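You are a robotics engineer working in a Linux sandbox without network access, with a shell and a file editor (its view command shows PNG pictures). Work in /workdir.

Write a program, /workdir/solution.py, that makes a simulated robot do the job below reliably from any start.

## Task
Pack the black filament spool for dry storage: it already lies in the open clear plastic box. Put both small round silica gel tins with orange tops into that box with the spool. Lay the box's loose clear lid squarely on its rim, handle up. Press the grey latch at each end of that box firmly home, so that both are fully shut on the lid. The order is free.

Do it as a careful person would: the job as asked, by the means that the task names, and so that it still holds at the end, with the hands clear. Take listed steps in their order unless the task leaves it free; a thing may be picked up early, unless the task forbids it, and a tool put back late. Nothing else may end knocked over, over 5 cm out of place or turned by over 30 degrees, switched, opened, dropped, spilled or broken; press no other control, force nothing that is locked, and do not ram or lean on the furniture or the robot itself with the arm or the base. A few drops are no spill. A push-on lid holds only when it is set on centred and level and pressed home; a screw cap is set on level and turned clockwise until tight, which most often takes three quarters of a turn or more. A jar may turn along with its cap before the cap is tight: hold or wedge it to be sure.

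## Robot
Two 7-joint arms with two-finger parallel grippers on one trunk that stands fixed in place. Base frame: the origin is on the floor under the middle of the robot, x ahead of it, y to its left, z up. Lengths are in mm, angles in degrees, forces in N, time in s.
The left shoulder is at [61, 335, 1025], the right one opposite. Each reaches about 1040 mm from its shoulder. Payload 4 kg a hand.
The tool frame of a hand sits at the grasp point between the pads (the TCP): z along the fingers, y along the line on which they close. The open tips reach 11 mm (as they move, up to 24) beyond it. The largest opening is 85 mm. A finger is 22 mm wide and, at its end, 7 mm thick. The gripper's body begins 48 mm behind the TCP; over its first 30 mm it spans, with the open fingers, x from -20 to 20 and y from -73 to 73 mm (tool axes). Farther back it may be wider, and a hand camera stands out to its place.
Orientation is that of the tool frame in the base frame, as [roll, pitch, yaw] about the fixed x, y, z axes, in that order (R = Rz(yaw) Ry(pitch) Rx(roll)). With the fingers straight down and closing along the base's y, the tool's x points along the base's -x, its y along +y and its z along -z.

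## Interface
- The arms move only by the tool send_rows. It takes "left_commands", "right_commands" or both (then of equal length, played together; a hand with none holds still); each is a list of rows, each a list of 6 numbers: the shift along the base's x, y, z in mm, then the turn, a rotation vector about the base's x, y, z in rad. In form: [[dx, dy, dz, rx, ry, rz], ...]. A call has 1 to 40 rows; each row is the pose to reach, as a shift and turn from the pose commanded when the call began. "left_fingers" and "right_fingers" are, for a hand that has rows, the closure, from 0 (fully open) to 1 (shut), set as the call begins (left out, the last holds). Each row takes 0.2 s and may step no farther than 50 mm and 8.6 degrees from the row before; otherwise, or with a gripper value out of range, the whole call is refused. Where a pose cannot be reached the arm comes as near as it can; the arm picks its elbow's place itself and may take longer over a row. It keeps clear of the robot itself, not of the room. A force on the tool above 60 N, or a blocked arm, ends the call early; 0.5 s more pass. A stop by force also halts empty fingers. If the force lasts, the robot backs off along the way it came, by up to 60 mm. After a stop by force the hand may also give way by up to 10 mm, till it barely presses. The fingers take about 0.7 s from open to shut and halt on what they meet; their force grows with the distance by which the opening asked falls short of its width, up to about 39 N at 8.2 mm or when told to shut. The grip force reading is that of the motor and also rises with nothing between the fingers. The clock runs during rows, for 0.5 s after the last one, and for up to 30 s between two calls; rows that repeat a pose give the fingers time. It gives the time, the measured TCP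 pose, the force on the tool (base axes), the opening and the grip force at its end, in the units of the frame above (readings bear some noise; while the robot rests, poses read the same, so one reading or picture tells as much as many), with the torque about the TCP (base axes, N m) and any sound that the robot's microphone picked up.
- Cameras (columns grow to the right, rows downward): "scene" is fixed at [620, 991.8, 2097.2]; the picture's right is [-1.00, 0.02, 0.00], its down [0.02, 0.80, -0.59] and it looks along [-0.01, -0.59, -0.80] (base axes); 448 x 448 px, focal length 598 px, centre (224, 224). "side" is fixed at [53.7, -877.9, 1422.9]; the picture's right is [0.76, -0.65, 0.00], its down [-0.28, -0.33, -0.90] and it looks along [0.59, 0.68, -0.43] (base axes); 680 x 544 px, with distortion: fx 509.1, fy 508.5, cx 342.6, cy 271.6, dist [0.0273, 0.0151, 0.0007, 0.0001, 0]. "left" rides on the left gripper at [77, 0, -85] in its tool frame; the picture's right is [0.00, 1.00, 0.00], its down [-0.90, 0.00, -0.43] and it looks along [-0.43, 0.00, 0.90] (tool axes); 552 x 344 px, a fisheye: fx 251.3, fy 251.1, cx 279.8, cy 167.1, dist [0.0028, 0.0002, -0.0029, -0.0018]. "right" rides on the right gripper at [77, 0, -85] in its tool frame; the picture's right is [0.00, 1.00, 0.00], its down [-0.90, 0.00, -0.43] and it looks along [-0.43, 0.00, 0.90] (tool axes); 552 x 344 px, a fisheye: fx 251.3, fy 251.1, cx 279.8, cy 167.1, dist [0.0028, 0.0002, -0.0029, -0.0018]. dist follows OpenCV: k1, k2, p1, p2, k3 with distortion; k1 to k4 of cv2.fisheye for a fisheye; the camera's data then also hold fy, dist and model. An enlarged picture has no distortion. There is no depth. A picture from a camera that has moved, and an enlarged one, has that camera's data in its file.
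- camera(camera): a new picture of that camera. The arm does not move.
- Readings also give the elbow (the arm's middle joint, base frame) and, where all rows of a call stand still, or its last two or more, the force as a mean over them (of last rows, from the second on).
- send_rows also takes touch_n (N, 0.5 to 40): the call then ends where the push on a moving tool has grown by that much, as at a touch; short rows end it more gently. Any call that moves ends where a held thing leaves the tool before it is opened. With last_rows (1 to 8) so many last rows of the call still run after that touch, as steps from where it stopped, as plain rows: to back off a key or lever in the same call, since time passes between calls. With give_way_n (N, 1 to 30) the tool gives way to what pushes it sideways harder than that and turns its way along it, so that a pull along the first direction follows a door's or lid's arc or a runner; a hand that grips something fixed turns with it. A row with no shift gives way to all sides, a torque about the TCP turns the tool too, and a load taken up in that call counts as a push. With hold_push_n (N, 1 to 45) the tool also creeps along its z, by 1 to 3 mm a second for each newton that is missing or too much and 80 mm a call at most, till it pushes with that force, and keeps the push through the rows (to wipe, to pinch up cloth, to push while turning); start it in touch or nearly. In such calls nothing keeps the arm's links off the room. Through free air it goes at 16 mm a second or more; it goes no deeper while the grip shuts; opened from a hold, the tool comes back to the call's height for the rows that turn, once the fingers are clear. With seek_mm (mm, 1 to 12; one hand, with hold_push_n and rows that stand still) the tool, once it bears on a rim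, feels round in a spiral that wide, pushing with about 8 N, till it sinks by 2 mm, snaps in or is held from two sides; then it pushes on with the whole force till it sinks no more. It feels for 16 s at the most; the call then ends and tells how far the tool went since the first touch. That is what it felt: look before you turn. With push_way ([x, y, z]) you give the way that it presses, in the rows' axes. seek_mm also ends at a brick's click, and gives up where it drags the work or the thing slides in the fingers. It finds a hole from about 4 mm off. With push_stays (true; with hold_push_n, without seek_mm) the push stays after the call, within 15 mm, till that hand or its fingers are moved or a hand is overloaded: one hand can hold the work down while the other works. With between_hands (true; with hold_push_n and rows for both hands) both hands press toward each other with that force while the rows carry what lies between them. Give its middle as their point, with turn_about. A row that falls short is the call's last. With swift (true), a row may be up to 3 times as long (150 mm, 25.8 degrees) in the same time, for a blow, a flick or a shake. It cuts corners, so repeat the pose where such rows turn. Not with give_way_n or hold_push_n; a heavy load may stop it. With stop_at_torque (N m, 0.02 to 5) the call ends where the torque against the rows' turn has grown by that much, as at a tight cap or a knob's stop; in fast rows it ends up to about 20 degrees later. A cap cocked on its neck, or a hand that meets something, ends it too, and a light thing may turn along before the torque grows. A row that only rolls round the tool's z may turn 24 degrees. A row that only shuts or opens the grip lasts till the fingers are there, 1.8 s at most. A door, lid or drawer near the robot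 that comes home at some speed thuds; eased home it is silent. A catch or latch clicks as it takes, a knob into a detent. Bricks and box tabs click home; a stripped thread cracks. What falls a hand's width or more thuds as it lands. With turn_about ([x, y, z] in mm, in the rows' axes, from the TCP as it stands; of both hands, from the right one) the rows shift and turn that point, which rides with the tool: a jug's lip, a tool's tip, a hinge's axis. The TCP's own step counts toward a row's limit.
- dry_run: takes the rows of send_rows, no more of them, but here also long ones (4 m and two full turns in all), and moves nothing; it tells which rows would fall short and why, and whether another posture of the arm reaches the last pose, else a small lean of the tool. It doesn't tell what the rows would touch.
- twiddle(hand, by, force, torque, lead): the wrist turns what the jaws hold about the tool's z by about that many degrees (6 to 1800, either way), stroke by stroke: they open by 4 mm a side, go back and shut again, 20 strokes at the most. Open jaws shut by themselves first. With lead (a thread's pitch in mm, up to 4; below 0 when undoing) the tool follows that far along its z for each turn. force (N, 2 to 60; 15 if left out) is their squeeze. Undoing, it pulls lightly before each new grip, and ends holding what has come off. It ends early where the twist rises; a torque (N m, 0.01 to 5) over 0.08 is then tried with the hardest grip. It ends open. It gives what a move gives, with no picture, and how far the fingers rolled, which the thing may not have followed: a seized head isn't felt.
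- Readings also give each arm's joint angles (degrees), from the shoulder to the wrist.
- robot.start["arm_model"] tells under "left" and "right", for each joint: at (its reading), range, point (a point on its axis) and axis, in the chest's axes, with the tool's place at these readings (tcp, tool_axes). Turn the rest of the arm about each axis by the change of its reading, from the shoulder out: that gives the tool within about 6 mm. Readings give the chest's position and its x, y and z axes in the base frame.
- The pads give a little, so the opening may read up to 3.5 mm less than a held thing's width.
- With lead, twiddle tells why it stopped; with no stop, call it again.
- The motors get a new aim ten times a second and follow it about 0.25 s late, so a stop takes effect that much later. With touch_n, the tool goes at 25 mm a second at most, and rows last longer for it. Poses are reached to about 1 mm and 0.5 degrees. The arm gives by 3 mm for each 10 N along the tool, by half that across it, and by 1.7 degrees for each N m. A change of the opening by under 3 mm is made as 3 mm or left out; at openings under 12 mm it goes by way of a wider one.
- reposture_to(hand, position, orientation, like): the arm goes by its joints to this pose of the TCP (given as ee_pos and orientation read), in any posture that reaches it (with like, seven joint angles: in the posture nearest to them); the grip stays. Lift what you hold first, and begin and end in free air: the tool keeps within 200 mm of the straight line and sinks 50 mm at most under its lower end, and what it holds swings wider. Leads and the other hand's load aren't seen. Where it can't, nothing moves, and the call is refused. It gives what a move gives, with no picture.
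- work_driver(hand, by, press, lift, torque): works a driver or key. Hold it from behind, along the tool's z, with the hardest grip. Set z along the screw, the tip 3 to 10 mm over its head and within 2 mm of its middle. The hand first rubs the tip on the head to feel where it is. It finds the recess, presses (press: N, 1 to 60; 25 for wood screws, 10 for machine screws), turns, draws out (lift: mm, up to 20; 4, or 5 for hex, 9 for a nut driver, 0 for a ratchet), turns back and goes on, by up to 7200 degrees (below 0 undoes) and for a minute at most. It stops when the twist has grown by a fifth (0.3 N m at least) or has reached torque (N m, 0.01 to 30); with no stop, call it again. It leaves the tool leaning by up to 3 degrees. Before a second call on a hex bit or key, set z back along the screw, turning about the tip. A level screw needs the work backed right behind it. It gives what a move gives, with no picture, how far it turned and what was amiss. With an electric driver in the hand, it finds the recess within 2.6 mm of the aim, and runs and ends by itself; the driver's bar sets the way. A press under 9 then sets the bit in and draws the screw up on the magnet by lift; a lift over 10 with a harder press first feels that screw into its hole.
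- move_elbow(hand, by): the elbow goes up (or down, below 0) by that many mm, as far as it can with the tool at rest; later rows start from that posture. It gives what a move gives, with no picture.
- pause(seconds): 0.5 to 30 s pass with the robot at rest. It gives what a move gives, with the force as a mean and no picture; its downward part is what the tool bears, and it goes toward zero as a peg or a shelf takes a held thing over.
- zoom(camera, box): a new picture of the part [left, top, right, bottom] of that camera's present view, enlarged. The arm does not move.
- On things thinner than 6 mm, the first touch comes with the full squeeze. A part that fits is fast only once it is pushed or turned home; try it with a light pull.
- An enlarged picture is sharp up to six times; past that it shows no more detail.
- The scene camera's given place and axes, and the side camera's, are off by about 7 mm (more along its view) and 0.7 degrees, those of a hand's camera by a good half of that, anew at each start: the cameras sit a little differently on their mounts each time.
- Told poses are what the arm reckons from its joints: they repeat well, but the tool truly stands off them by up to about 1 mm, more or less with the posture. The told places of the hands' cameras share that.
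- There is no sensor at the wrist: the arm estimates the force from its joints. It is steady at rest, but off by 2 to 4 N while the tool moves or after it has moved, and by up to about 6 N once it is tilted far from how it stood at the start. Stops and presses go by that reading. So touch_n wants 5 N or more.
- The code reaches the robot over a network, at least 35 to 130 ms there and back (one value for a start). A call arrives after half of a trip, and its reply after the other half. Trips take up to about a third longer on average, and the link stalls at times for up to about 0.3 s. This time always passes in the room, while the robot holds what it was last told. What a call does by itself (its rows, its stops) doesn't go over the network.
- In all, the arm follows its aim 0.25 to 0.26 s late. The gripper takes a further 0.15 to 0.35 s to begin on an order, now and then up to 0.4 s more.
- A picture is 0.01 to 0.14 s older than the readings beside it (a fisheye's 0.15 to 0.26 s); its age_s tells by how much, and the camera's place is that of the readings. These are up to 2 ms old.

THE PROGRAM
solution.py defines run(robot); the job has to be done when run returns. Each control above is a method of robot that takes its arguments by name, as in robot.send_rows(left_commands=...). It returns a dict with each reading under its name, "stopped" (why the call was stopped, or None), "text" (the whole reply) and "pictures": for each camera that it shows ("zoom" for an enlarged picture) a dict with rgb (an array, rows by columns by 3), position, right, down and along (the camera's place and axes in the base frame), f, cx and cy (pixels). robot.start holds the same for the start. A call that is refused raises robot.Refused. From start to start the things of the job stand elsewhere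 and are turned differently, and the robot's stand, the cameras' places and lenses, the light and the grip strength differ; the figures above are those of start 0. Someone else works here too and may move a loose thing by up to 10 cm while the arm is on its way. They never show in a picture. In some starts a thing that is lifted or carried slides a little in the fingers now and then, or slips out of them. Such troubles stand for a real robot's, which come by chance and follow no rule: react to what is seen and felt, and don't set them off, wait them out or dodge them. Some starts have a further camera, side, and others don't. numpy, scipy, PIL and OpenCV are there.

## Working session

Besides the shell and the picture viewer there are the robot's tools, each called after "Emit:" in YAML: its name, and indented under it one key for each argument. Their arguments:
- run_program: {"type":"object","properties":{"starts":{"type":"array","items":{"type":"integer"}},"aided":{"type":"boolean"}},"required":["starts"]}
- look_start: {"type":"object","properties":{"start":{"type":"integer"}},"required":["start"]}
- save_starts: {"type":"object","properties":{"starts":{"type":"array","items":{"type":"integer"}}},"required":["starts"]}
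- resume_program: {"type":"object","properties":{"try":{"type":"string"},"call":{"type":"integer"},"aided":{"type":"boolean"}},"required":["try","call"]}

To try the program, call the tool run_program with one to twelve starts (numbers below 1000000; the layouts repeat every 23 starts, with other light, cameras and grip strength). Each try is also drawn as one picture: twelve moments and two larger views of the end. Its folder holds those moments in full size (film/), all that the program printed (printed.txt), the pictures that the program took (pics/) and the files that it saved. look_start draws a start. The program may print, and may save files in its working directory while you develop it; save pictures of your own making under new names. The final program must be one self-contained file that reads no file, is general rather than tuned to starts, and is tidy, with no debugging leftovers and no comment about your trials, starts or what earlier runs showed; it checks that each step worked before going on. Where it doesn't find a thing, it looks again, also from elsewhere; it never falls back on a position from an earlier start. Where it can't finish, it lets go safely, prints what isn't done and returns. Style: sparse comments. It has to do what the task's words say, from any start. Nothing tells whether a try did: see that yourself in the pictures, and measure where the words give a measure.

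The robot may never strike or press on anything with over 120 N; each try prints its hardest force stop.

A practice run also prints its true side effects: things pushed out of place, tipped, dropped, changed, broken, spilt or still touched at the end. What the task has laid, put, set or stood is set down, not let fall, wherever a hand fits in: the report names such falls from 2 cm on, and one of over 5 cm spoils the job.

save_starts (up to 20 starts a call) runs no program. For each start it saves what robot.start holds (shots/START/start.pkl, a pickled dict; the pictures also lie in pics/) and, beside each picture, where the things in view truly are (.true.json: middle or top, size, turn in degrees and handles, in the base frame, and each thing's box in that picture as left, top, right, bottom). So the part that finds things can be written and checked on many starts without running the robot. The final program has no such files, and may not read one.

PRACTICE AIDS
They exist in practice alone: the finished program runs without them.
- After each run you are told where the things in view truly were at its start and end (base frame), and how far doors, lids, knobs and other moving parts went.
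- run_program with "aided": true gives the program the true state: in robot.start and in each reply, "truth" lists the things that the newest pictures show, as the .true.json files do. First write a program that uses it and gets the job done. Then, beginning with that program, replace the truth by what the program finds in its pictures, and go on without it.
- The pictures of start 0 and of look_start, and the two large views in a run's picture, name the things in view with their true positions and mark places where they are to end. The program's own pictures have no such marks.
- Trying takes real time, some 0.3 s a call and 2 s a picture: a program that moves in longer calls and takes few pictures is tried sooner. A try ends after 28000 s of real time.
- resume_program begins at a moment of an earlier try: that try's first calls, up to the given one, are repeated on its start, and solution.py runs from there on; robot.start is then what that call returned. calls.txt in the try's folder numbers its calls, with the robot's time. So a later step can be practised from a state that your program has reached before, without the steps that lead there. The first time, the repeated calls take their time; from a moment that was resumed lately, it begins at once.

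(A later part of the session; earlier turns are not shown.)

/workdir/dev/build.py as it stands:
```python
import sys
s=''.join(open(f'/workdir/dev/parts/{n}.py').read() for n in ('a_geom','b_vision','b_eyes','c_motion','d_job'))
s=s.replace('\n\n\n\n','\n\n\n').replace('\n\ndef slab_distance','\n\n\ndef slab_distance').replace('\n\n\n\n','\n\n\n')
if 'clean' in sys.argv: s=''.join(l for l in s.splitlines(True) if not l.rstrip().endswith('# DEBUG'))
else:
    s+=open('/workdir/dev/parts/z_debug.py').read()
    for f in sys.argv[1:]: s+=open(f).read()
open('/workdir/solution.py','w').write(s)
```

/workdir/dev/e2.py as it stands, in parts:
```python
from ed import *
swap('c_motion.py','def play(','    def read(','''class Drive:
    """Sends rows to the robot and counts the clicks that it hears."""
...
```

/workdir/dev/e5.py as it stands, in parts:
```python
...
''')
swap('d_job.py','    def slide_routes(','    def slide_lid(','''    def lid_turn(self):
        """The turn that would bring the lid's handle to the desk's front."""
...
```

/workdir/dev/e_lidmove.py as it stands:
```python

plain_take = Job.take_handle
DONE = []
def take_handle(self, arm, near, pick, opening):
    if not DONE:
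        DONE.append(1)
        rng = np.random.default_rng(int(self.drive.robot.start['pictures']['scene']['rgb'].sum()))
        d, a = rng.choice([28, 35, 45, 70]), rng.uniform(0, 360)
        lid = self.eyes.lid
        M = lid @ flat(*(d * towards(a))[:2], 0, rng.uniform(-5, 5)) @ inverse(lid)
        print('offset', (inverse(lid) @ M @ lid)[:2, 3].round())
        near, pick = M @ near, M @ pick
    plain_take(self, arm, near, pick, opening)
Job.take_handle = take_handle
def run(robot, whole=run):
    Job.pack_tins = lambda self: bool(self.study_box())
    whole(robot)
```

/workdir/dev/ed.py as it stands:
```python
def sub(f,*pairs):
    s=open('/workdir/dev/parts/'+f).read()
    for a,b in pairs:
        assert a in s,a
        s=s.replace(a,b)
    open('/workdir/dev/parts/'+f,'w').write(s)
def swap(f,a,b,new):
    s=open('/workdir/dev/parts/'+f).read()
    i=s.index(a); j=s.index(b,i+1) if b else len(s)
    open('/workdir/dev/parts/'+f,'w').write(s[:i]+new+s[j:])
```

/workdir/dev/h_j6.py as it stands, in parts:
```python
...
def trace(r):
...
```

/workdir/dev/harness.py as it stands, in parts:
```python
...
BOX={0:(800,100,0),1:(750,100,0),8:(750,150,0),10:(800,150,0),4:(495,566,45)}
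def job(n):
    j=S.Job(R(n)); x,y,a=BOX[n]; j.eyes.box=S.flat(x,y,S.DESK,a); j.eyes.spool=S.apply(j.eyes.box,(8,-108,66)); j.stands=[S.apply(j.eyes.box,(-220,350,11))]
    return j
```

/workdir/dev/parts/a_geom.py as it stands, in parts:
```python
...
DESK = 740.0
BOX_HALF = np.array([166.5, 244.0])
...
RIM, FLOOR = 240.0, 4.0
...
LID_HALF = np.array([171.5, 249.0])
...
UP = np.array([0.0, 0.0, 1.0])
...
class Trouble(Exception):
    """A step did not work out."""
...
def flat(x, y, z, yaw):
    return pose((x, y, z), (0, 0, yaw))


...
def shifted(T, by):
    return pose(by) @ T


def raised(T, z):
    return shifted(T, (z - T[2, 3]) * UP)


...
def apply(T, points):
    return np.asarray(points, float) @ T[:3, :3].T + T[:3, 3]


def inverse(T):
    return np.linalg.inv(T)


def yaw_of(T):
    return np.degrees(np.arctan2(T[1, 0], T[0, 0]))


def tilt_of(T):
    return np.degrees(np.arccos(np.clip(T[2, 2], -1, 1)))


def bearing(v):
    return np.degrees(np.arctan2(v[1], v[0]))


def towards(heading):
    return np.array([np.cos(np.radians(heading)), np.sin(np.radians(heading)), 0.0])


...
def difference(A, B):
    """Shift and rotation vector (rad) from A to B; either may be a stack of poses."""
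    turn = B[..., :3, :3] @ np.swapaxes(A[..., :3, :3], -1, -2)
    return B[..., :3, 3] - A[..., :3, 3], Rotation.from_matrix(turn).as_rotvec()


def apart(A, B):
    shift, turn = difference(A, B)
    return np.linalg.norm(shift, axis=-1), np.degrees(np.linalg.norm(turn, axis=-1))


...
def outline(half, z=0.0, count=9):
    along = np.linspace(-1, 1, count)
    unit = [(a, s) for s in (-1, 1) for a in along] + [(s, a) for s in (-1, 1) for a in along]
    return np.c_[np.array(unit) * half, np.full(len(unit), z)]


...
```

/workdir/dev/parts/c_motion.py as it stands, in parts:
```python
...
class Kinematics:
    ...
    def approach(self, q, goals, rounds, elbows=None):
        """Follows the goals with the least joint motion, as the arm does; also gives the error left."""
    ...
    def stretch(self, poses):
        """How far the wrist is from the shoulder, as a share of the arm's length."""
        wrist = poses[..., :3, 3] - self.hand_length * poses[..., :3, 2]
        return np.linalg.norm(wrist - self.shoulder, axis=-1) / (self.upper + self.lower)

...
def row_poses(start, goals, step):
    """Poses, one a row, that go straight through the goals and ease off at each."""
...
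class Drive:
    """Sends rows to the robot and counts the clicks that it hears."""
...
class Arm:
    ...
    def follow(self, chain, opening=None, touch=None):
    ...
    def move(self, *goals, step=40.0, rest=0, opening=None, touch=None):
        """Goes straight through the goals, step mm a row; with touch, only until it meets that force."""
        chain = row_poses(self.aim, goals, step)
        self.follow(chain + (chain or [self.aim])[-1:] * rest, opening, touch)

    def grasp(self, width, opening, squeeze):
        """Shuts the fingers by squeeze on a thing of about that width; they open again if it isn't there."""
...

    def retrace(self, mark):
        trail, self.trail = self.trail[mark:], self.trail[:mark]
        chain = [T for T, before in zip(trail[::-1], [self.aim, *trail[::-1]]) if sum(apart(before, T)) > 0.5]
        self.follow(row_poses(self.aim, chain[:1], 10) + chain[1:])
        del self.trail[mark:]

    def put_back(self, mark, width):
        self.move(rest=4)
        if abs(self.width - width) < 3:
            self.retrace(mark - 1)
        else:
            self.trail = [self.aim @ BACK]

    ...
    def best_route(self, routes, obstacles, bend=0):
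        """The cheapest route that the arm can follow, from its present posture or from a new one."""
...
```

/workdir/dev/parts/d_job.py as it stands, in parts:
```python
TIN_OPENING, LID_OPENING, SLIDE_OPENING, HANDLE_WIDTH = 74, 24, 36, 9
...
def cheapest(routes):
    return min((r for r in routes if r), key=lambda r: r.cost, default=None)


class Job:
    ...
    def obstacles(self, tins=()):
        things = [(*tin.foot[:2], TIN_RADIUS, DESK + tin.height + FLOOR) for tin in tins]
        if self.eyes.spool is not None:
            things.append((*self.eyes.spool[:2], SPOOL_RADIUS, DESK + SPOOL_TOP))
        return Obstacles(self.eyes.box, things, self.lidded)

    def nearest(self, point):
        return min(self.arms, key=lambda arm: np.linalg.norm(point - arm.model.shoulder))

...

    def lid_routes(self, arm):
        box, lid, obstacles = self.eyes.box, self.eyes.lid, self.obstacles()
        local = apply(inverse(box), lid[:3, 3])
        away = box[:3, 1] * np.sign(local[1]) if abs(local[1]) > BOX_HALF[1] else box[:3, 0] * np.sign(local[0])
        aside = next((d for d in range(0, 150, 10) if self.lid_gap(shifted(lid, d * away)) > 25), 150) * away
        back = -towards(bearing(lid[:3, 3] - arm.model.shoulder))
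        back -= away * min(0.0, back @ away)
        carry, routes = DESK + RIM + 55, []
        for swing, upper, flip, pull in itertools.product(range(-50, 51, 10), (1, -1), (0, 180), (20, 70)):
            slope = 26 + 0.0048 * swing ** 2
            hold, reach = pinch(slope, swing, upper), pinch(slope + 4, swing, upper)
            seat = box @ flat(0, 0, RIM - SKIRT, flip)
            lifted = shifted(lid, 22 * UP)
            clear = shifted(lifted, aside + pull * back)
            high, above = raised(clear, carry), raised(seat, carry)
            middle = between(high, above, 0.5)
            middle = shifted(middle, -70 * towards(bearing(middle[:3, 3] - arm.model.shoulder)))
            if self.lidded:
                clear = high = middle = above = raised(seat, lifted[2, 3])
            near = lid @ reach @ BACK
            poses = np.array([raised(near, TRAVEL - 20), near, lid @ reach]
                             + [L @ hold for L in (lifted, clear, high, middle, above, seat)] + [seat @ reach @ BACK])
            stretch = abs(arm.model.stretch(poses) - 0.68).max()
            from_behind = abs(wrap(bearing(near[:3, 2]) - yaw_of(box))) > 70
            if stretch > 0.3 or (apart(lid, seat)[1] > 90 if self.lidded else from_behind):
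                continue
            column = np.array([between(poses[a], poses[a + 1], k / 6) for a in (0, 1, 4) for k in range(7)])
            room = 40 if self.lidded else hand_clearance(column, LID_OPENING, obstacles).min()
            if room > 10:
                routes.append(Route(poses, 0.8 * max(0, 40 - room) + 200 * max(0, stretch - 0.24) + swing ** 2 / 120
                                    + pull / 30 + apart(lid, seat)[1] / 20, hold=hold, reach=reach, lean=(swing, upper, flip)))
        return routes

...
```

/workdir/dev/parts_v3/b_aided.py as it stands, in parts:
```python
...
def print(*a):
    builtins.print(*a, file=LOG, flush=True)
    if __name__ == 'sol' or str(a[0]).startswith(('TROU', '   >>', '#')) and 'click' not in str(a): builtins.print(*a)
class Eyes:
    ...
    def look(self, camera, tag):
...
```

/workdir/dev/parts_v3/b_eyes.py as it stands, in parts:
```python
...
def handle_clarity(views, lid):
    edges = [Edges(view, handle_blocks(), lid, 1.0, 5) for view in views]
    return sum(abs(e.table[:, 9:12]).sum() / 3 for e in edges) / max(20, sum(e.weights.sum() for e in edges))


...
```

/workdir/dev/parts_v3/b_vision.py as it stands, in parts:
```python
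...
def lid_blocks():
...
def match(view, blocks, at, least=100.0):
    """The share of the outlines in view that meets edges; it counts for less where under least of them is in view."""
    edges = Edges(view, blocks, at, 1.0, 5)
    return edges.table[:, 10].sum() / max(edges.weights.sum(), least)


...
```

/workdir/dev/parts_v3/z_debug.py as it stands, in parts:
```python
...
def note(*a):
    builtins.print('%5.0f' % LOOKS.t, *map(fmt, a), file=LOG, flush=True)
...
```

View /workdir/dev/m.png

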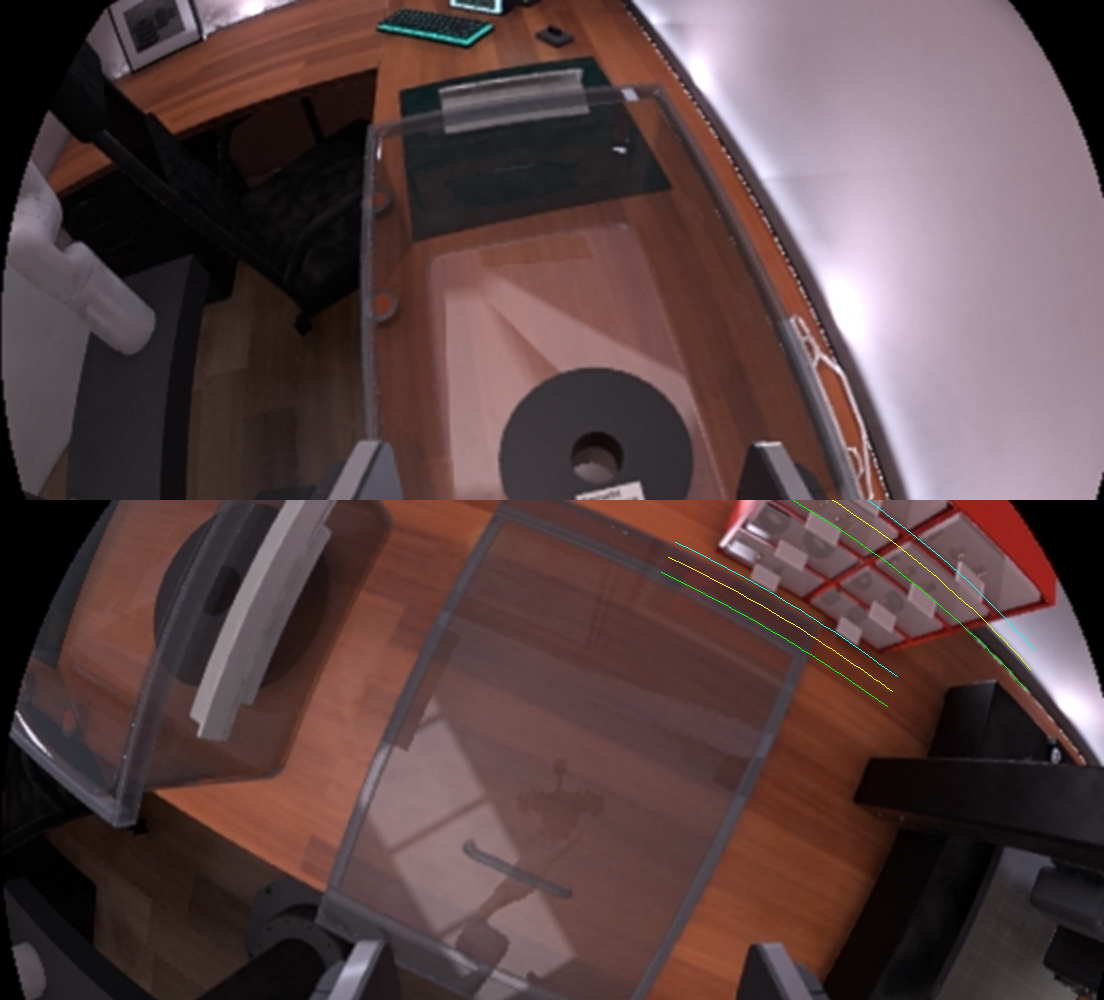

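```bash
cd /workdir/dev; python3 - <<'E'
from ed import *
sub('d_job.py',("""        back = -towards(bearing(lid[:3, 3] - arm.model.shoulder))
        back -= away * min(0.0, back @ away)
        carry, routes = DESK + RIM + 55, []
        for swing, upper, flip, pull in itertools.product(range(-50, 51, 10), (1, -1), (0, 180), (20, 70)):
""","""        back = -box[:3, 0] * (abs(local[1]) > BOX_HALF[1] and not self.lidded)
        behind = apply(inverse(box) @ lid, outline(LID_HALF))[:, 0].max() - BOX_HALF[0]
        carry, routes = DESK + RIM + 55, []
        for swing, upper, flip, slack in itertools.product(range(-50, 51, 10), (1, -1), (0, 180), (0, 20)):
"""),
("""            lifted = shifted(lid, 22 * UP)
            clear = shifted(lifted, aside + pull * back)
""","""            lifted = shifted(lid, 22 * UP + 25 * back)
            clear = shifted(lid, 22 * UP + aside + max(25, behind - slack) * back)
"""),
("+ pull / 30 +","+ slack +"),
("""    def lid_routes(self, arm):
""","""    def lid_routes(self, arm):
        \"\"\"Ways to carry the lid to the rim; it rises only once it is drawn out from under what stands behind it.\"\"\"
"""))
sub('c_motion.py',("self.follow(row_poses(self.aim, chain[:1], 10) + chain[1:])","self.follow(row_poses(self.aim, chain[:1], 10) + row_poses([self.aim, *chain][len(chain) > 0], chain[1:], 48))"))
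swap('c_motion.py','    def retrace(self, mark):','    def put_back','''    def retrace(self, mark):
        trail, self.trail = self.trail[mark:], self.trail[:mark]
        chain = [T for T, before in zip(trail[::-1], [self.aim, *trail[::-1]]) if sum(apart(before, T)) > 0.5]
        if chain:
            self.follow(row_poses(self.aim, chain[:1], 10) + row_poses(chain[0], chain[1:], 48))
        del self.trail[mark:]

''')
E
python3 build.py; cat > h_lid2.py <<'E'
from h_j6 import *
for n in map(int,sys.argv[1:]):
    j=job(n); B=j.eyes.box
    for x,y,a in [(-20,-500,-90),(-50,-487,-94),(-35,-497,-87),(5,-510,-90),(-100,-500,-90),(-20,-590,-90),(-20,-430,-90),(-40,-540,-70),(-40,-540,-110)]:
        j.eyes.lid=B@flat(x,y,0,a); t=time.time()
        r=cheapest(arm.best_route(j.lid_routes(arm),j.obstacles()) for arm in j.arms)
        far=r and apply(inverse(B)@r.poses[4]@inverse(r.hold),outline(LID_HALF))[:,0].max()
        print(BOX[n],(x,y,a),r and (r.arm.side,round(r.cost),r.lean,round(far),max(t[1] for t in trace(r))),flush=True)
E
(timeout 560 python3 h_lid2.py 0 8 10 > o0.txt &  timeout 560 python3 h_lid2.py 4 1 > o1.txt; wait); cat o0.txt o1.txt
```

```text
(800, 100, 0) (-20, -500, -90) ('right', 33, (30, -1, 0), 166, 11)
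(800, 100, 0) (-50, -487, -94) ('right', 34, (30, -1, 0), 167, 13)
(800, 100, 0) (-35, -497, -87) ('right', 36, (30, 1, 0), 167, 19)
(800, 100, 0) (5, -510, -90) ('right', 33, (30, -1, 0), 166, 12)
(800, 100, 0) (-100, -500, -90) ('right', 42, (40, 1, 0), 124, 9)
(800, 100, 0) (-20, -590, -90) ('right', 35, (30, -1, 0), 166, 26)
(800, 100, 0) (-20, -430, -90) ('right', 38, (30, -1, 0), 166, 14)
(800, 100, 0) (-40, -540, -70) ('right', 34, (10, -1, 0), 167, 18)
(800, 100, 0) (-40, -540, -110) ('right', 40, (10, 1, 0), 167, 25)
(750, 150, 0) (-20, -500, -90) ('right', 44, (40, -1, 0), 166, 12)
(750, 150, 0) (-50, -487, -94) ('right', 43, (40, -1, 0), 167, 13)
(750, 150, 0) (-35, -497, -87) ('left', 45, (40, 1, 0), 167, 14)
(750, 150, 0) (5, -510, -90) ('right', 42, (40, 1, 0), 166, 8)
(750, 150, 0) (-100, -500, -90) ('left', 44, (40, 1, 0), 124, 13)
(750, 150, 0) (-20, -590, -90) ('left', 47, (40, -1, 0), 166, 10)
(750, 150, 0) (-20, -430, -90) ('right', 49, (30, -1, 0), 166, 17)
(750, 150, 0) (-40, -540, -70) ('left', 53, (50, -1, 0), 167, 9)
(750, 150, 0) (-40, -540, -110) ('right', 47, (30, -1, 0), 167, 19)
(800, 150, 0) (-20, -500, -90) ('right', 31, (30, -1, 0), 166, 11)
(800, 150, 0) (-50, -487, -94) ('right', 32, (20, 1, 0), 167, 19)
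(800, 150, 0) (-35, -497, -87) ('right', 34, (30, -1, 0), 167, 11)
(800, 150, 0) (5, -510, -90) ('right', 31, (30, -1, 0), 166, 11)
(800, 150, 0) (-100, -500, -90) ('right', 36, (30, 1, 0), 124, 11)
(800, 150, 0) (-20, -590, -90) ('right', 32, (30, 1, 0), 166, 17)
(800, 150, 0) (-20, -430, -90) ('right', 36, (30, -1, 0), 166, 13)
(800, 150, 0) (-40, -540, -70) ('right', 43, (10, -1, 0), 167, 20)
(800, 150, 0) (-40, -540, -110) ('right', 36, (30, -1, 0), 167, 12)
(495, 566, 45) (-20, -500, -90) ('left', 22, (30, -1, 0), 166, 10)
(495, 566, 45) (-50, -487, -94) ('left', 22, (30, -1, 0), 166, 11)
(495, 566, 45) (-35, -497, -87) ('left', 22, (30, -1, 0), 166, 8)
(495, 566, 45) (5, -510, -90) ('left', 22, (30, -1, 0), 166, 10)
(495, 566, 45) (-100, -500, -90) ('left', 22, (30, -1, 0), 124, 8)
(495, 566, 45) (-20, -590, -90) ('left', 26, (30, -1, 0), 166, 8)
(495, 566, 45) (-20, -430, -90) ('left', 28, (30, -1, 0), 166, 11)
(495, 566, 45) (-40, -540, -70) ('left', 32, (40, -1, 0), 167, 5)
(495, 566, 45) (-40, -540, -110) ('left', 27, (20, 1, 0), 166, 20)
(750, 100, 0) (-20, -500, -90) ('right', 50, (30, -1, 0), 166, 23)
(750, 100, 0) (-50, -487, -94) ('right', 51, (30, -1, 0), 167, 23)
(750, 100, 0) (-35, -497, -87) ('left', 53, (50, -1, 0), 167, 23)
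(750, 100, 0) (5, -510, -90) ('right', 50, (30, -1, 0), 166, 23)
(750, 100, 0) (-100, -500, -90) ('left', 49, (50, -1, 0), 124, 36)
(750, 100, 0) (-20, -590, -90) ('right', 49, (0, -1, 0), 167, 26)
(750, 100, 0) (-20, -430, -90) ('right', 55, (30, -1, 0), 166, 24)
(750, 100, 0) (-40, -540, -70) ('right', 35, (0, -1, 0), 167, 23)
(750, 100, 0) (-40, -540, -110) ('right', 56, (30, -1, 0), 167, 15)
```

```bash
cd /workdir/dev; python3 - <<'E'
from ed import *
sub('d_job.py',("""                                    + slack + apart(lid, seat)[1] / 20, hold=hold""","""                                    + slack + apart(lid, seat)[1] / 20 + 12 * (arm is not self.nearest(lid[:3, 3])),
                                    hold=hold"""))
E
cat >> e_lidmove.py <<'E'
def plain_take(self, arm, near, pick, opening):
    arm.move(shifted(near, 40 * UP))
    arm.move(near, step=8, touch=12, rest=2)
    v = self.eyes.look(arm.side, arm.width)
    note('NEAR', handle_clarity([v], self.eyes.lid), match(v, lid_blocks(), self.eyes.lid, 100), [handle_clarity([v], self.eyes.lid @ flat(x, y, 0, 0)) for x, y in ((30, 0), (-30, 0), (0, 30), (0, -30))], self.eyes.lid)
    arm.move(pick, step=8, touch=12, rest=1)
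    if apart(arm.at, pick)[0] > 6:
        raise Trouble('the fingers met something on their way to the handle')
    arm.grasp(HANDLE_WIDTH, opening, HANDLE_WIDTH)
E
python3 build.py e_lidmove.py
```

```text
(no output)
```

Emit:
run_program:
  starts: [0,9,10,12,13]
  aided: true

```text
start 0: the program ran to its end; ended at 220 s after 92 calls; force stops 0; side effects: none; picture: runs/039_start0/film.png
truly, at the start (base frame, mm): silica gel tin middle [584.0, 492.0, 751.0], turned 89.0 degrees; low storage box top [800.0, 100.0, 744.0], turned 0.0 degrees; silica gel tin middle [581.0, 275.0, 751.0], turned 94.0 degrees; low storage box lid middle [780.0, -400.0, 765.0], turned -90.0 degrees; low storage box rim top [800.0, 100.0, 980.0], turned 0.0 degrees; low storage box front latch middle [800.0, -182.0, 950.0], turned to 70.0 degrees (shut 0.0, open 70.0); low storage box back latch middle [800.0, 382.0, 950.0], turned to 70.0 degrees (shut 0.0, open 70.0)
truly, at the end (base frame, mm): silica gel tin middle [584.0, 492.0, 751.0], turned 89.0 degrees; low storage box top [800.0, 99.0, 744.0], turned 0.0 degrees; silica gel tin middle [581.0, 275.0, 751.0], turned 94.0 degrees; low storage box lid middle [799.0, 100.0, 993.0], turned 0.0 degrees; low storage box rim top [800.0, 99.0, 980.0], turned 0.0 degrees; low storage box front latch middle [801.0, -155.0, 972.0], turned to 0.0 degrees (shut 0.0, open 70.0); low storage box back latch middle [799.0, 352.0, 972.0], turned to 0.0 degrees (shut 0.0, open 70.0); mouse middle [780.0, 625.0, 761.0], turned -65.0 degrees; mouse mat middle [825.0, 585.0, 741.0], turned -87.0 degrees; shaft coupler middle [1066.0, -464.0, 949.0], turned -90.0 degrees; shaft coupler middle [1069.0, -498.0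, 949.0], turned -107.0 degrees; bed spring middle [1064.0, -461.0, 884.0], turned -97.0 degrees; filament spool middle [811.0, -9.0, 775.0], turned 0.0 degrees; bed spring middle [1063.0, -487.0, 884.0], turned -87.0 degrees; orange organiser top row left drawer middle [1104.0, -498.0, 948.0], slid to 0.0 (shut 0.0, open 80.0); bed spring middle [1063.0, -514.0, 884.0], turned -87.0 degrees
truly, parts that move: low storage box front latch turns from 0 (shut) to 70 (open) degrees: 70 at the start, -0 to 70 on the way, 0 at the end; low storage box back latch turns from 0 (shut) to 70 (open) degrees: 70 at the start, -0 to 70 on the way, 0 at the end; orange organiser top row left drawer slides from 0 (shut) to 80 (open) mm: 0 at the start, 0 to 0 on the way, 0 at the end; middle desk unit top drawer slides from 0 (shut) to 400 (open) mm: 0 at the start, 0 to 0 on the way, 0 at the end; middle desk unit fourth drawer slides from 0 (shut) to 400 (open) mm: 0 at the start, 0 to 0 on the way, 0 at the end; left desk unit top drawer slides from 0 (shut) to 400 (open) mm: 0 at the start, 0 to 0 on the way, 0 at the end; left desk unit fourth drawer slides from 0 (shut) to 400 (open) mm: 0 at the start, 0 to 0 on the way, 0 at the end; middle desk unit middle drawer slides from 0 (shut) to 400 (open) mm: 0 at the start, 0 to 0 on the way, 0 at the end
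64 offset [-28.  -4.]
78 The right hand missed its grip.

start 9: the program ran to its end; ended at 189 s after 84 calls; force stops 0; side effects: none; picture: runs/039_start9/film.png
truly, at the start (base frame, mm): silica gel tin middle [92.0, 658.0, 751.0], turned -45.0 degrees; low storage box top [495.0, 566.0, 744.0], turned 45.0 degrees; silica gel tin middle [276.0, 491.0, 751.0], turned 124.0 degrees; low storage box lid middle [834.0, 198.0, 765.0], turned -45.0 degrees; low storage box rim top [495.0, 566.0, 980.0], turned 45.0 degrees; low storage box front latch middle [695.0, 366.0, 950.0], turned to 70.0 degrees (shut 0.0, open 70.0); low storage box back latch middle [295.0, 765.0, 950.0], turned to 70.0 degrees (shut 0.0, open 70.0)
truly, at the end (base frame, mm): silica gel tin middle [92.0, 658.0, 751.0], turned -45.0 degrees; low storage box top [492.0, 566.0, 744.0], turned 45.0 degrees; silica gel tin middle [276.0, 491.0, 751.0], turned 124.0 degrees; low storage box lid middle [492.0, 568.0, 993.0], turned 45.0 degrees; low storage box rim top [492.0, 566.0, 980.0], turned 45.0 degrees; low storage box front latch middle [670.0, 386.0, 972.0], turned to 0.0 degrees (shut 0.0, open 70.0); low storage box back latch middle [313.0, 745.0, 972.0], turned to 0.0 degrees (shut 0.0, open 70.0); mouse wheel middle [120.0, 951.0, 770.0], turned to 0.0 degrees (shut 0.0, open 360.0); mouse middle [110.0, 923.0, 761.0], turned -20.0 degrees; mouse mat middle [170.0, 926.0, 741.0], turned -42.0 degrees; shaft coupler middle [1082.0, 355.0, 949.0], turned -45.0 degrees; filament spool middle [575.0, 496.0, 775.0], turned 45.0 degrees; shaft coupler middle [1108.0, 334.0, 949.0], turned -62.0 degrees; bed spring middle [1078.0, 355.0, 884.0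], turned -52.0 degrees; bed spring middle [1096.0, 337.0, 884.0], turned -42.0 degrees
truly, parts that move: low storage box front latch turns from 0 (shut) to 70 (open) degrees: 70 at the start, -0 to 70 on the way, 0 at the end; low storage box back latch turns from 0 (shut) to 70 (open) degrees: 70 at the start, -0 to 70 on the way, 0 at the end; middle desk unit top drawer slides from 0 (shut) to 400 (open) mm: 0 at the start, 0 to 0 on the way, 0 at the end; middle desk unit fourth drawer slides from 0 (shut) to 400 (open) mm: 0 at the start, 0 to 0 on the way, 0 at the end; left desk unit top drawer slides from 0 (shut) to 400 (open) mm: 0 at the start, 0 to 0 on the way, 0 at the end; left desk unit fourth drawer slides from 0 (shut) to 400 (open) mm: 0 at the start, 0 to 0 on the way, 0 at the end; middle desk unit middle drawer slides from 0 (shut) to 400 (open) mm: 0 at the start, 0 to 0 on the way, 0 at the end; mouse wheel turns from 0 (shut) to 360 (open) degrees: 0 at the start, 0 to 0 on the way, 0 at the end
42 offset [-31. -63.]
56 The left hand missed its grip.

start 10: the program ran to its end; ended at 207 s after 91 calls; force stops 0; side effects: none; picture: runs/039_start10/film.png
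truly, at the start (base frame, mm): silica gel tin middle [577.0, 531.0, 751.0], turned -90.0 degrees; low storage box top [800.0, 150.0, 744.0], turned 0.0 degrees; silica gel tin middle [588.0, 312.0, 751.0], turned 161.0 degrees; low storage box lid middle [780.0, -350.0, 765.0], turned -90.0 degrees; low storage box rim top [800.0, 150.0, 980.0], turned 0.0 degrees; low storage box front latch middle [800.0, -132.0, 950.0], turned to 70.0 degrees (shut 0.0, open 70.0); low storage box back latch middle [800.0, 432.0, 950.0], turned to 70.0 degrees (shut 0.0, open 70.0)
truly, at the end (base frame, mm): silica gel tin middle [577.0, 531.0, 751.0], turned -90.0 degrees; low storage box top [803.0, 144.0, 744.0], turned 1.0 degrees; silica gel tin middle [588.0, 312.0, 751.0], turned 161.0 degrees; low storage box lid middle [802.0, 145.0, 993.0], turned 1.0 degrees; low storage box rim top [803.0, 144.0, 980.0], turned 1.0 degrees; low storage box front latch middle [808.0, -109.0, 972.0], turned to 0.0 degrees (shut 0.0, open 70.0); low storage box back latch middle [798.0, 397.0, 972.0], turned to 0.0 degrees (shut 0.0, open 70.0); shaft coupler middle [1069.0, -415.0, 949.0], turned -91.0 degrees; mouse wheel middle [807.0, 688.0, 770.0], turned to 0.0 degrees (shut 0.0, open 360.0); mouse middle [780.0, 675.0, 761.0], turned -65.0 degrees; mouse mat middle [825.0, 635.0, 741.0], turned -87.0 degrees; shaft coupler middle [1072.0, -448.0, 949.0], turned -108.0 degrees; bed spring middle [1066.0, -412.0, 884.0], turned -97.0 degrees; bed spring middle [1066.0, -438.0, 884.0], turned -88.0 degrees; filament spool middle [815.0, 36.0, 775.0], turned 1.0 degrees; orange organiser top row left drawer middle [1107.0, -448.0, 948.0], slid to 0.0 (shut 0.0, open 80.0)
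truly, parts that move: low storage box front latch turns from 0 (shut) to 70 (open) degrees: 70 at the start, -0 to 70 on the way, 0 at the end; low storage box back latch turns from 0 (shut) to 70 (open) degrees: 70 at the start, -0 to 70 on the way, 0 at the end; orange organiser top row left drawer slides from 0 (shut) to 80 (open) mm: 0 at the start, 0 to 0 on the way, 0 at the end; orange organiser second row left drawer slides from 0 (shut) to 80 (open) mm: 0 at the start, 0 to 0 on the way, 0 at the end; orange organiser top row right drawer slides from 0 (shut) to 80 (open) mm: 0 at the start, 0 to 0 on the way, 0 at the end; portal printer print head slides from -135 (shut) to 135 (open) mm: -110 at the start, -110 to -110 on the way, -110 at the end; middle desk unit top drawer slides from 0 (shut) to 400 (open) mm: 0 at the start, 0 to 0 on the way, 0 at the end; middle desk unit fourth drawer slides from 0 (shut) to 400 (open) mm: 0 at the start, 0 to 0 on the way, 0 at the end
56 offset [-24.  15.]
71 The right hand missed its grip.

start 12: the program ran to its end; ended at 230 s after 94 calls; force stops 0; side effects: none; picture: runs/039_start12/film.png
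truly, at the start (base frame, mm): silica gel tin middle [530.0, 450.0, 751.0], turned -90.0 degrees; low storage box top [750.0, 100.0, 744.0], turned 0.0 degrees; silica gel tin middle [536.0, 253.0, 751.0], turned -153.0 degrees; low storage box lid middle [730.0, -400.0, 765.0], turned -90.0 degrees; low storage box rim top [750.0, 100.0, 980.0], turned 0.0 degrees; low storage box front latch middle [750.0, -182.0, 950.0], turned to 70.0 degrees (shut 0.0, open 70.0); low storage box back latch middle [750.0, 382.0, 950.0], turned to 70.0 degrees (shut 0.0, open 70.0)
truly, at the end (base frame, mm): silica gel tin middle [530.0, 450.0, 751.0], turned -90.0 degrees; low storage box top [753.0, 99.0, 744.0], turned 0.0 degrees; silica gel tin middle [536.0, 253.0, 751.0], turned -153.0 degrees; low storage box lid middle [753.0, 100.0, 993.0], turned 1.0 degrees; low storage box rim top [753.0, 99.0, 980.0], turned 0.0 degrees; low storage box front latch middle [755.0, -155.0, 972.0], turned to 0.0 degrees (shut 0.0, open 70.0); low storage box back latch middle [751.0, 352.0, 972.0], turned to 0.0 degrees (shut 0.0, open 70.0); shaft coupler middle [1016.0, -464.0, 949.0], turned -90.0 degrees; shaft coupler middle [1019.0, -498.0, 949.0], turned -107.0 degrees; mouse middle [730.0, 625.0, 761.0], turned -65.0 degrees; mouse mat middle [775.0, 585.0, 741.0], turned -87.0 degrees; bed spring middle [1014.0, -461.0, 884.0], turned -97.0 degrees; bed spring middle [1013.0, -487.0, 884.0], turned -87.0 degrees; filament spool middle [764.0, -9.0, 775.0], turned 0.0 degrees; orange organiser top row left drawer middle [1054.0, -498.0, 948.0], slid to 0.0 (shut 0.0, open 80.0); low storage box middle [753.0, 99.0, 860.0], turned 0.0 degrees
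truly, parts that move: low storage box front latch turns from 0 (shut) to 70 (open) degrees: 70 at the start, -0 to 70 on the way, 0 at the end; low storage box back latch turns from 0 (shut) to 70 (open) degrees: 70 at the start, -0 to 70 on the way, 0 at the end; orange organiser top row left drawer slides from 0 (shut) to 80 (open) mm: 0 at the start, 0 to 0 on the way, 0 at the end; middle desk unit top drawer slides from 0 (shut) to 400 (open) mm: 0 at the start, 0 to 0 on the way, 0 at the end; middle desk unit fourth drawer slides from 0 (shut) to 400 (open) mm: 0 at the start, 0 to 0 on the way, 0 at the end; portal printer power switch slides from 0 (shut) to 14 (open) mm: 0 at the start, 0 to 0 on the way, 0 at the end; left desk unit top drawer slides from 0 (shut) to 400 (open) mm: 0 at the start, 0 to 0 on the way, 0 at the end; middle desk unit middle drawer slides from 0 (shut) to 400 (open) mm: 0 at the start, 0 to 0 on the way, 0 at the end
63 offset [70. -5.]
77 The right hand missed its grip.
224 The right arm fell short of its goal.

start 13: the program ran to its end; ended at 348 s after 148 calls; force stops 0; side effects: none; picture: runs/039_start13/film.png
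truly, at the start (base frame, mm): silica gel tin middle [530.0, 500.0, 751.0], turned -90.0 degrees; low storage box top [750.0, 150.0, 744.0], turned 0.0 degrees; silica gel tin middle [530.0, 430.0, 751.0], turned -90.0 degrees; low storage box lid middle [720.0, -330.0, 765.0], turned 83.0 degrees; low storage box rim top [750.0, 150.0, 980.0], turned 0.0 degrees; low storage box front latch middle [750.0, -132.0, 950.0], turned to 70.0 degrees (shut 0.0, open 70.0); low storage box back latch middle [750.0, 432.0, 950.0], turned to 70.0 degrees (shut 0.0, open 70.0)
truly, at the end (base frame, mm): silica gel tin middle [530.0, 500.0, 751.0], turned -90.0 degrees; low storage box top [750.0, 145.0, 744.0], turned 1.0 degrees; silica gel tin middle [530.0, 430.0, 751.0], turned -90.0 degrees; low storage box lid middle [750.0, 147.0, 993.0], turned 1.0 degrees; low storage box rim top [750.0, 145.0, 980.0], turned 1.0 degrees; low storage box front latch middle [753.0, -108.0, 972.0], turned to 0.0 degrees (shut 0.0, open 70.0); low storage box back latch middle [747.0, 398.0, 972.0], turned to 0.0 degrees (shut 0.0, open 70.0); mouse middle [730.0, 675.0, 761.0], turned -65.0 degrees; mouse mat middle [775.0, 635.0, 741.0], turned -87.0 degrees; shaft coupler middle [1049.0, -419.0, 949.0], turned -92.0 degrees; shaft coupler middle [1051.0, -452.0, 949.0], turned -109.0 degrees; bed spring middle [1046.0, -415.0, 884.0], turned -98.0 degrees; filament spool middle [761.0, 37.0, 775.0], turned 1.0 degrees; bed spring middle [1045.0, -441.0, 884.0], turned -89.0 degrees; orange organiser top row left drawer middle [1086.0, -452.0, 948.0], slid to 0.0 (shut 0.0, open 80.0); bed spring middle [1045.0, -468.0, 884.0], turned -89.0 degrees
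truly, parts that move: low storage box front latch turns from 0 (shut) to 70 (open) degrees: 70 at the start, -0 to 70 on the way, 0 at the end; low storage box back latch turns from 0 (shut) to 70 (open) degrees: 70 at the start, -0 to 70 on the way, 0 at the end; orange organiser top row left drawer slides from 0 (shut) to 80 (open) mm: 0 at the start, 0 to 0 on the way, 0 at the end; middle desk unit top drawer slides from 0 (shut) to 400 (open) mm: 0 at the start, 0 to 0 on the way, 0 at the end; orange organiser second row left drawer slides from 0 (shut) to 80 (open) mm: 0 at the start, 0 to 0 on the way, 0 at the end; orange organiser third row left drawer slides from 0 (shut) to 80 (open) mm: 0 at the start, 0 to 0 on the way, 0 at the end; middle desk unit fourth drawer slides from 0 (shut) to 400 (open) mm: 0 at the start, 0 to 0 on the way, 0 at the end; orange organiser fourth row left drawer slides from 0 (shut) to 80 (open) mm: 0 at the start, 0 to 0 on the way, 0 at the end
62 offset [-6. 35.]
76 The right hand missed its grip.
```

```bash
cd /workdir/runs; grep -h NEAR 039*/log.txt | cut -c1-140; show(){ echo "== $1"; awk -v a=$2 -v b=$3 '$1>=a && $1<=b' 039_start$1/log.txt | grep -v 'view \|box seen\|box fit\|follow\|tins' | sed 's/\[l tin[^]]*\] [-0-9.]* \]//g; s/\[x rim.*//' | cut -c1-$4; }; show 13 50 260 200; show 12 175 240 150; tail -12 039_start12/calls.txt
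```

```text
   71 NEAR 0.30 0.46 [0.30 0.19 0.16 0.07] <778.4 -400.2 740.0 |-89.8>
  120 NEAR 0.40 0.53 [0.35 0.25 0.14 0.06] <794.1 -404.9 740.0 |-90.5>
   62 NEAR 0.40 0.50 [0.32 0.31 0.07 0.04] <779.1 -349.3 740.0 |-89.8>
  111 NEAR 0.47 0.60 [0.38 0.32 0.13 0.03] <804.8 -358.5 740.0 |-90.5>
   69 NEAR 0.39 0.56 [0.25 0.17 0.13 0.02] <729.4 -398.8 740.0 |-90.1>
  120 NEAR 0.43 0.52 [0.29 0.26 0.10 0.05] <735.8 -401.2 740.0 |-89.7>
   68 NEAR 0.33 0.21 [0.27 0.17 0.09 0.04] <719.1 -331.3 740.0 |82.6>
  104 NEAR 0.31 0.20 [0.26 0.24 0.11 0.03] <720.9 -331.0 740.0 |82.7>
  144 NEAR 0.34 0.35 [0.32 0.21 0.02 0.08] <675.2 -381.3 740.0 |65.9>
  186 NEAR 0.44 0.32 [0.46 0.28 0.18 0.09] <675.4 -391.2 740.0 |-13.2>
  245 NEAR 0.41 0.54 [0.28 0.29 0.08 0.03] <784.8 -392.7 740.0 |-91.7>
   48 NEAR 0.50 0.54 [0.36 0.40 0.34 0.06] <832.5 197.5 740.0 |-44.8>
   90 NEAR 0.31 0.48 [0.26 0.17 0.11 0.05] <840.1 199.1 740.0 |-44.4>
== 13
   50 look#8 call 19 study_box.views right   [x lid [720 -330 765] 83 ] 
   55 look#9 call 21 find_lid.views right   [x lid [720 -330 765] 83 ] 
   55 lid seen <718.8 -331.5 740.0 |82.6> 0.60
   58 look#10 call 23 find_lid.views right   [x lid [720 -330 765] 83 ] 
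   58 lid fit <719.1 -331.3 740.0 |82.6> [0.60 0.59] 0.72 0.10
   58 slide route right 48.6 None 30.0 [<644.2 -321.6 1090.0 |82.6> <793.5 -340.9 829.3 |82.6> <818.2 -344.1 786.0 |82.6> <818.2 -344.1 791.0 |82.6> <770.2 -401.0 791.0 |82.6> <763.8 -425.2 791.0 |68.
   62 look#11 call 25 slide_lid.check_lid right   [x lid [720 -330 765] 83 ] 
   62 lid seen <719.3 -332.3 740.0 |82.6> 0.53
   62 PRINT offset [-6.0 35.0]
   68 look#12 call 28 take_handle.plain_take right   [x lid [720 -330 765] 83 ] 
   68 NEAR 0.33 0.21 [0.27 0.17 0.09 0.04] <719.1 -331.3 740.0 |82.6>
   73 grasp 0.00 <783.3 -342.7 786.1 |84.6> [-1.69 -0.84 3.9]
   76 PRINT The right hand missed its grip.
   86 look#13 call 35 study_box.views left   [x lid [722 -330 765] 83 ] 
   91 look#14 call 37 find_lid.views right   [x lid [722 -330 765] 83 ] 
   91 lid seen <721.1 -330.8 740.0 |82.7> 0.60
   95 look#15 call 39 find_lid.views right   [x lid [722 -330 765] 83 ] 
   95 lid fit <720.9 -331.0 740.0 |82.7> [0.60 0.59] 0.72 0.09
   95 slide route right 48.6 None 30.0 [<646.0 -321.4 1090.0 |82.7> <795.3 -340.6 829.3 |82.7> <820.1 -343.8 786.0 |82.7> <820.1 -343.8 791.0 |82.7> <772.2 -400.5 791.0 |82.7> <765.9 -424.8 791.0 |68.
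   98 look#16 call 41 slide_lid.check_lid right   [x lid [722 -330 765] 83 ] 
   98 lid seen <721.4 -332.3 740.0 |82.7> 0.53
  104 look#17 call 44 take_handle.plain_take right   [x lid [722 -330 765] 83 ] 
  104 NEAR 0.31 0.20 [0.26 0.24 0.11 0.03] <720.9 -331.0 740.0 |82.7>
  110 grasp 9.6 <819.9 -344.0 785.6 |82.8> [-1.39 -1.20 3.2]
  116   >> call 47 [] stopped in row 25 (right hand): the force on the tool changed by as much as was 
  116 slid <763.9 -423.0 794.7 |64.3> 10.0 [-0.10 0.50 0.00]
  127 look#18 call 53 study_box.views left   [x lid [676 -381 765] 66 ] 
  132 look#19 call 55 find_lid.views right   [x lid [676 -381 765] 66 ] 
  132 lid seen <675.4 -381.7 740.0 |65.9> 0.66
  135 look#20 call 57 find_lid.views right   [x lid [676 -381 765] 66 ] 
  135 lid fit <675.2 -381.3 740.0 |65.9> [0.66 0.68] 0.68 0.10
  135 slide route right 42.8 None 15.0 [<692.2 -388.8 1090.0 |65.9> <754.7 -416.8 834.3 |65.9> <766.5 -422.1 786.0 |65.9> <766.5 -422.1 791.0 |65.9> <763.1 -428.1 791.0 |65.9> <751.6 -447.6 791.0 |52.
  138 look#21 call 59 slide_lid.check_lid right   [x lid [676 -381 765] 66 ] 
  138 lid seen <675.9 -383.0 740.0 |65.9> 0.56
  144 look#22 call 62 take_handle.plain_take right   [x lid [676 -381 765] 66 ] 
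  144 NEAR 0.34 0.35 [0.32 0.21 0.02 0.08] <675.2 -381.3 740.0 |65.9>
  150 grasp 9.6 <766.0 -422.6 785.1 |65.8> [-1.97 -1.88 3.7]
  161 slid <649.8 -486.4 789.8 |-13.0> 9.6 [-0.90 -1.70 -2.10]
  170 look#23 call 72 study_box.views left   [x lid [675 -390 765] -13.0 ] 
  173 look#24 call 74 find_lid.views right   [x lid [675 -390 765] -13.0 ] 
  173 lid seen <675.9 -391.2 740.0 |166.8> 0.59
  178 look#25 call 77 find_lid.views right   [x lid [675 -390 765] -13.0 ] 
  178 lid fit <675.4 -391.2 740.0 |-13.2> [0.59 0.62] 0.68 0.06
  178 slide route right 26.5 None 0.00 [<652.5 -488.6 1090.0 |-13.2> <652.5 -488.6 836.0 |-13.2> <652.5 -488.6 786.0 |-13.2> <652.5 -488.6 791.0 |-13.2> <648.4 -484.9 791.0 |-13.2> <627.3 -477.3 791.0
  181 look#26 call 79 slide_lid.check_lid right   [x lid [675 -390 765] -13.0 ] 
  181 lid seen <673.3 -391.2 740.0 |166.9> 0.66
  186 look#27 call 82 take_handle.plain_take right   [x lid [675 -390 765] -13.0 ] 
  186 NEAR 0.44 0.32 [0.46 0.28 0.18 0.09] <675.4 -391.2 740.0 |-13.2>
  192 grasp 9.6 <651.8 -489.7 785.5 |-13.7> [-0.40 1.03 3.4]
  208 slid <684.5 -389.2 789.4 |-91.5> 9.6 [-4.4 0.20 -0.30]
  216 look#28 call 92 study_box.views left   [x lid [786 -392 765] -92 ] 
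  224 look#29 call 95 find_lid.views right   [x lid [786 -392 765] -92 ] 
  224 lid seen <785.4 -393.2 740.0 |88.6> 0.54
  228 look#30 call 97 find_lid.views right   [x lid [786 -392 765] -92 ] 
  228 lid fit <784.8 -392.7 740.0 |-91.7> [0.53 0.56] 0.68 0.06
  228 lid route right 40.9 None [30 -1 0] [<644.8 -339.6 1090.0 |-117.2> <644.8 -339.6 811.3 |-117.2> <679.8 -365.6 786.9 |-117.2> <654.6 -365.5 808.5 |-118.2> <556.8 -365.1 808.5 |-118.2> <556.8 -365
  228 park left [<400.7 335.3 1190.0 |0.0> 322 None]
  239 look#31 call 101 carry_lid.check_lid right   [x lid [786 -392 765] -92 ] 
  239 lid seen <787.0 -391.5 740.0 |88.5> 0.41
  245 look#33 call 105 take_handle.plain_take right   [x lid [786 -392 765] -92 ] 
  245 NEAR 0.41 0.54 [0.28 0.29 0.08 0.03] <784.8 -392.7 740.0 |-91.7>
  250 grasp 9.6 <679.7 -365.9 786.8 |-117.3> [-2.20 -1.56 3.5]
== 12
  176 look#22 call 67 study_closed_box.views right   [x lid [752 100 993] 0.00 ] 
  176 lid on box <750.9 100.6 740.0 |0.1> <0.4 0.0 224.8 |0.5> 0.86 0.89 0.57 3.1 {-1: 70, 1: 70}
  176 latch route left 35.6 [-5.4 43.4 55 75 -90 89 103]
  186 latch route right 6.7 None
  202   >> call 76 ['heard: click'] None
  206   >> call 77 ['heard: click'] None
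  218 press [15.8 21.1] 0.73 2
  224 PRINT The right arm fell short of its goal.
  230 cpu 18.3
83 213.4 s send_rows
84 214.6 s send_rows
85 215.7 s send_rows
86 216.9 s send_rows
87 218.0 s send_rows
88 220.0 s send_rows
89 221.8 s send_rows
90 223.5 s send_rows
91 225.3 s send_rows
92 226.6 s send_rows
93 228.8 s send_rows
94 230.3 s send_rows
```

```bash
cd /workdir/dev; cat > e_at.py <<'E'

def run(robot):
    np.set_printoptions(suppress=True, precision=0, legacy='1.25')
    d = Drive(robot); R = Arm(d, 'right')
    builtins.print(R.joints, R.at[:3, 3], yaw_of(R.at), 180 - tilt_of(R.at), R.model.stretch(R.at), robot.start['left_ee_pos'])
    for goal in (raised(R.aim, 1090), raised(shifted(R.aim, -30 * R.aim[:3, 2]), 1090)):
        rows = [np.r_[difference(R.aim, T)].tolist() for T in row_poses(R.aim, [goal], 25)]
        builtins.print(R.model.stretch(goal), robot.dry_run(right_commands=rows)['text'][:500])
    builtins.print(R.model.approach(R.joints[None], goal[None], 10)[:2])
E
python3 build.py e_at.py
```

```text
(no output)
```

Emit:
resume_program:
  try: "039_start12"
  call: 89

```text
start 12: the program ran to its end; ended at 223 s after 2 calls; force stops 0; side effects: none; picture: runs/040_start12/film.png
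truly, at the start (base frame, mm): silica gel tin middle [530.0, 450.0, 751.0], turned -90.0 degrees; low storage box top [750.0, 100.0, 744.0], turned 0.0 degrees; silica gel tin middle [536.0, 253.0, 751.0], turned -153.0 degrees; low storage box lid middle [730.0, -400.0, 765.0], turned -90.0 degrees; low storage box rim top [750.0, 100.0, 980.0], turned 0.0 degrees; low storage box front latch middle [750.0, -182.0, 950.0], turned to 70.0 degrees (shut 0.0, open 70.0); low storage box back latch middle [750.0, 382.0, 950.0], turned to 70.0 degrees (shut 0.0, open 70.0)
truly, at the end (base frame, mm): silica gel tin middle [530.0, 450.0, 751.0], turned -90.0 degrees; low storage box top [753.0, 99.0, 744.0], turned 0.0 degrees; silica gel tin middle [536.0, 253.0, 751.0], turned -153.0 degrees; low storage box lid middle [753.0, 99.0, 993.0], turned 1.0 degrees; low storage box rim top [753.0, 99.0, 980.0], turned 0.0 degrees; low storage box front latch middle [755.0, -154.0, 972.0], turned to 0.0 degrees (shut 0.0, open 70.0); low storage box back latch middle [750.0, 352.0, 972.0], turned to 0.0 degrees (shut 0.0, open 70.0); filament spool middle [763.0, -9.0, 775.0], turned 0.0 degrees; shaft coupler middle [1016.0, -464.0, 949.0], turned -90.0 degrees; low storage box middle [753.0, 99.0, 860.0], turned 0.0 degrees; bed spring middle [1014.0, -461.0, 884.0], turned -97.0 degrees; mouse middle [730.0, 625.0, 761.0], turned -65.0 degrees; mouse mat middle [775.0, 585.0, 741.0], turned -87.0 degrees; bed spring middle [1013.0, -487.0, 884.0], turned -87.0 degrees; shaft coupler middle [1019.0, -498.0, 949.0], turned -107.0 degrees; bed spring middle [1013.0, -514.0, 884.0], turned -87.0 degrees
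truly, parts that move: low storage box front latch turns from 0 (shut) to 70 (open) degrees: 70 at the start, -0 to 70 on the way, 0 at the end; low storage box back latch turns from 0 (shut) to 70 (open) degrees: 70 at the start, -0 to 70 on the way, 0 at the end; orange organiser top row left drawer slides from 0 (shut) to 80 (open) mm: 0 at the start, 0 to 0 on the way, 0 at the end; portal printer print head slides from -135 (shut) to 135 (open) mm: -110 at the start, -110 to -110 on the way, -110 at the end; middle desk unit top drawer slides from 0 (shut) to 400 (open) mm: 0 at the start, 0 to 0 on the way, 0 at the end; middle desk unit fourth drawer slides from 0 (shut) to 400 (open) mm: 0 at the start, 0 to 0 on the way, 0 at the end; portal printer power switch slides from 0 (shut) to 14 (open) mm: 0 at the start, 0 to 0 on the way, 0 at the end; left desk unit top drawer slides from 0 (shut) to 400 (open) mm: 0 at the start, 0 to 0 on the way, 0 at the end
[-35.  70. -58.  55. -13.  62.  91.] [ 752. -234.  978.] 74.90000000000002 63.999999999999986 0.8771077298151135 [718.0, 468.4, 1089.8]
0.9107113745621717 every row is in reach
0.911556592043856 every row is in reach
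(array([[-35.,  62., -58.,  46., -14.,  73.,  83.]]), array([0.]))
```

```bash
cd /workdir/dev; cat > e_at.py <<'E'

def run(robot):
    np.set_printoptions(suppress=True, precision=0, legacy='1.25')
    d = Drive(robot); R = Arm(d, 'right')
    builtins.print(R.joints, R.at[:3, 3], yaw_of(R.at), 180 - tilt_of(R.at), R.model.stretch(R.at), robot.start['left_ee_pos'], robot.start['text'][:60], robot.start['text'][-500:])
    R.move(rest=5)
    builtins.print(R.joints, R.at[:3, 3])
E
python3 build.py e_at.py
```

```text
(no output)
```

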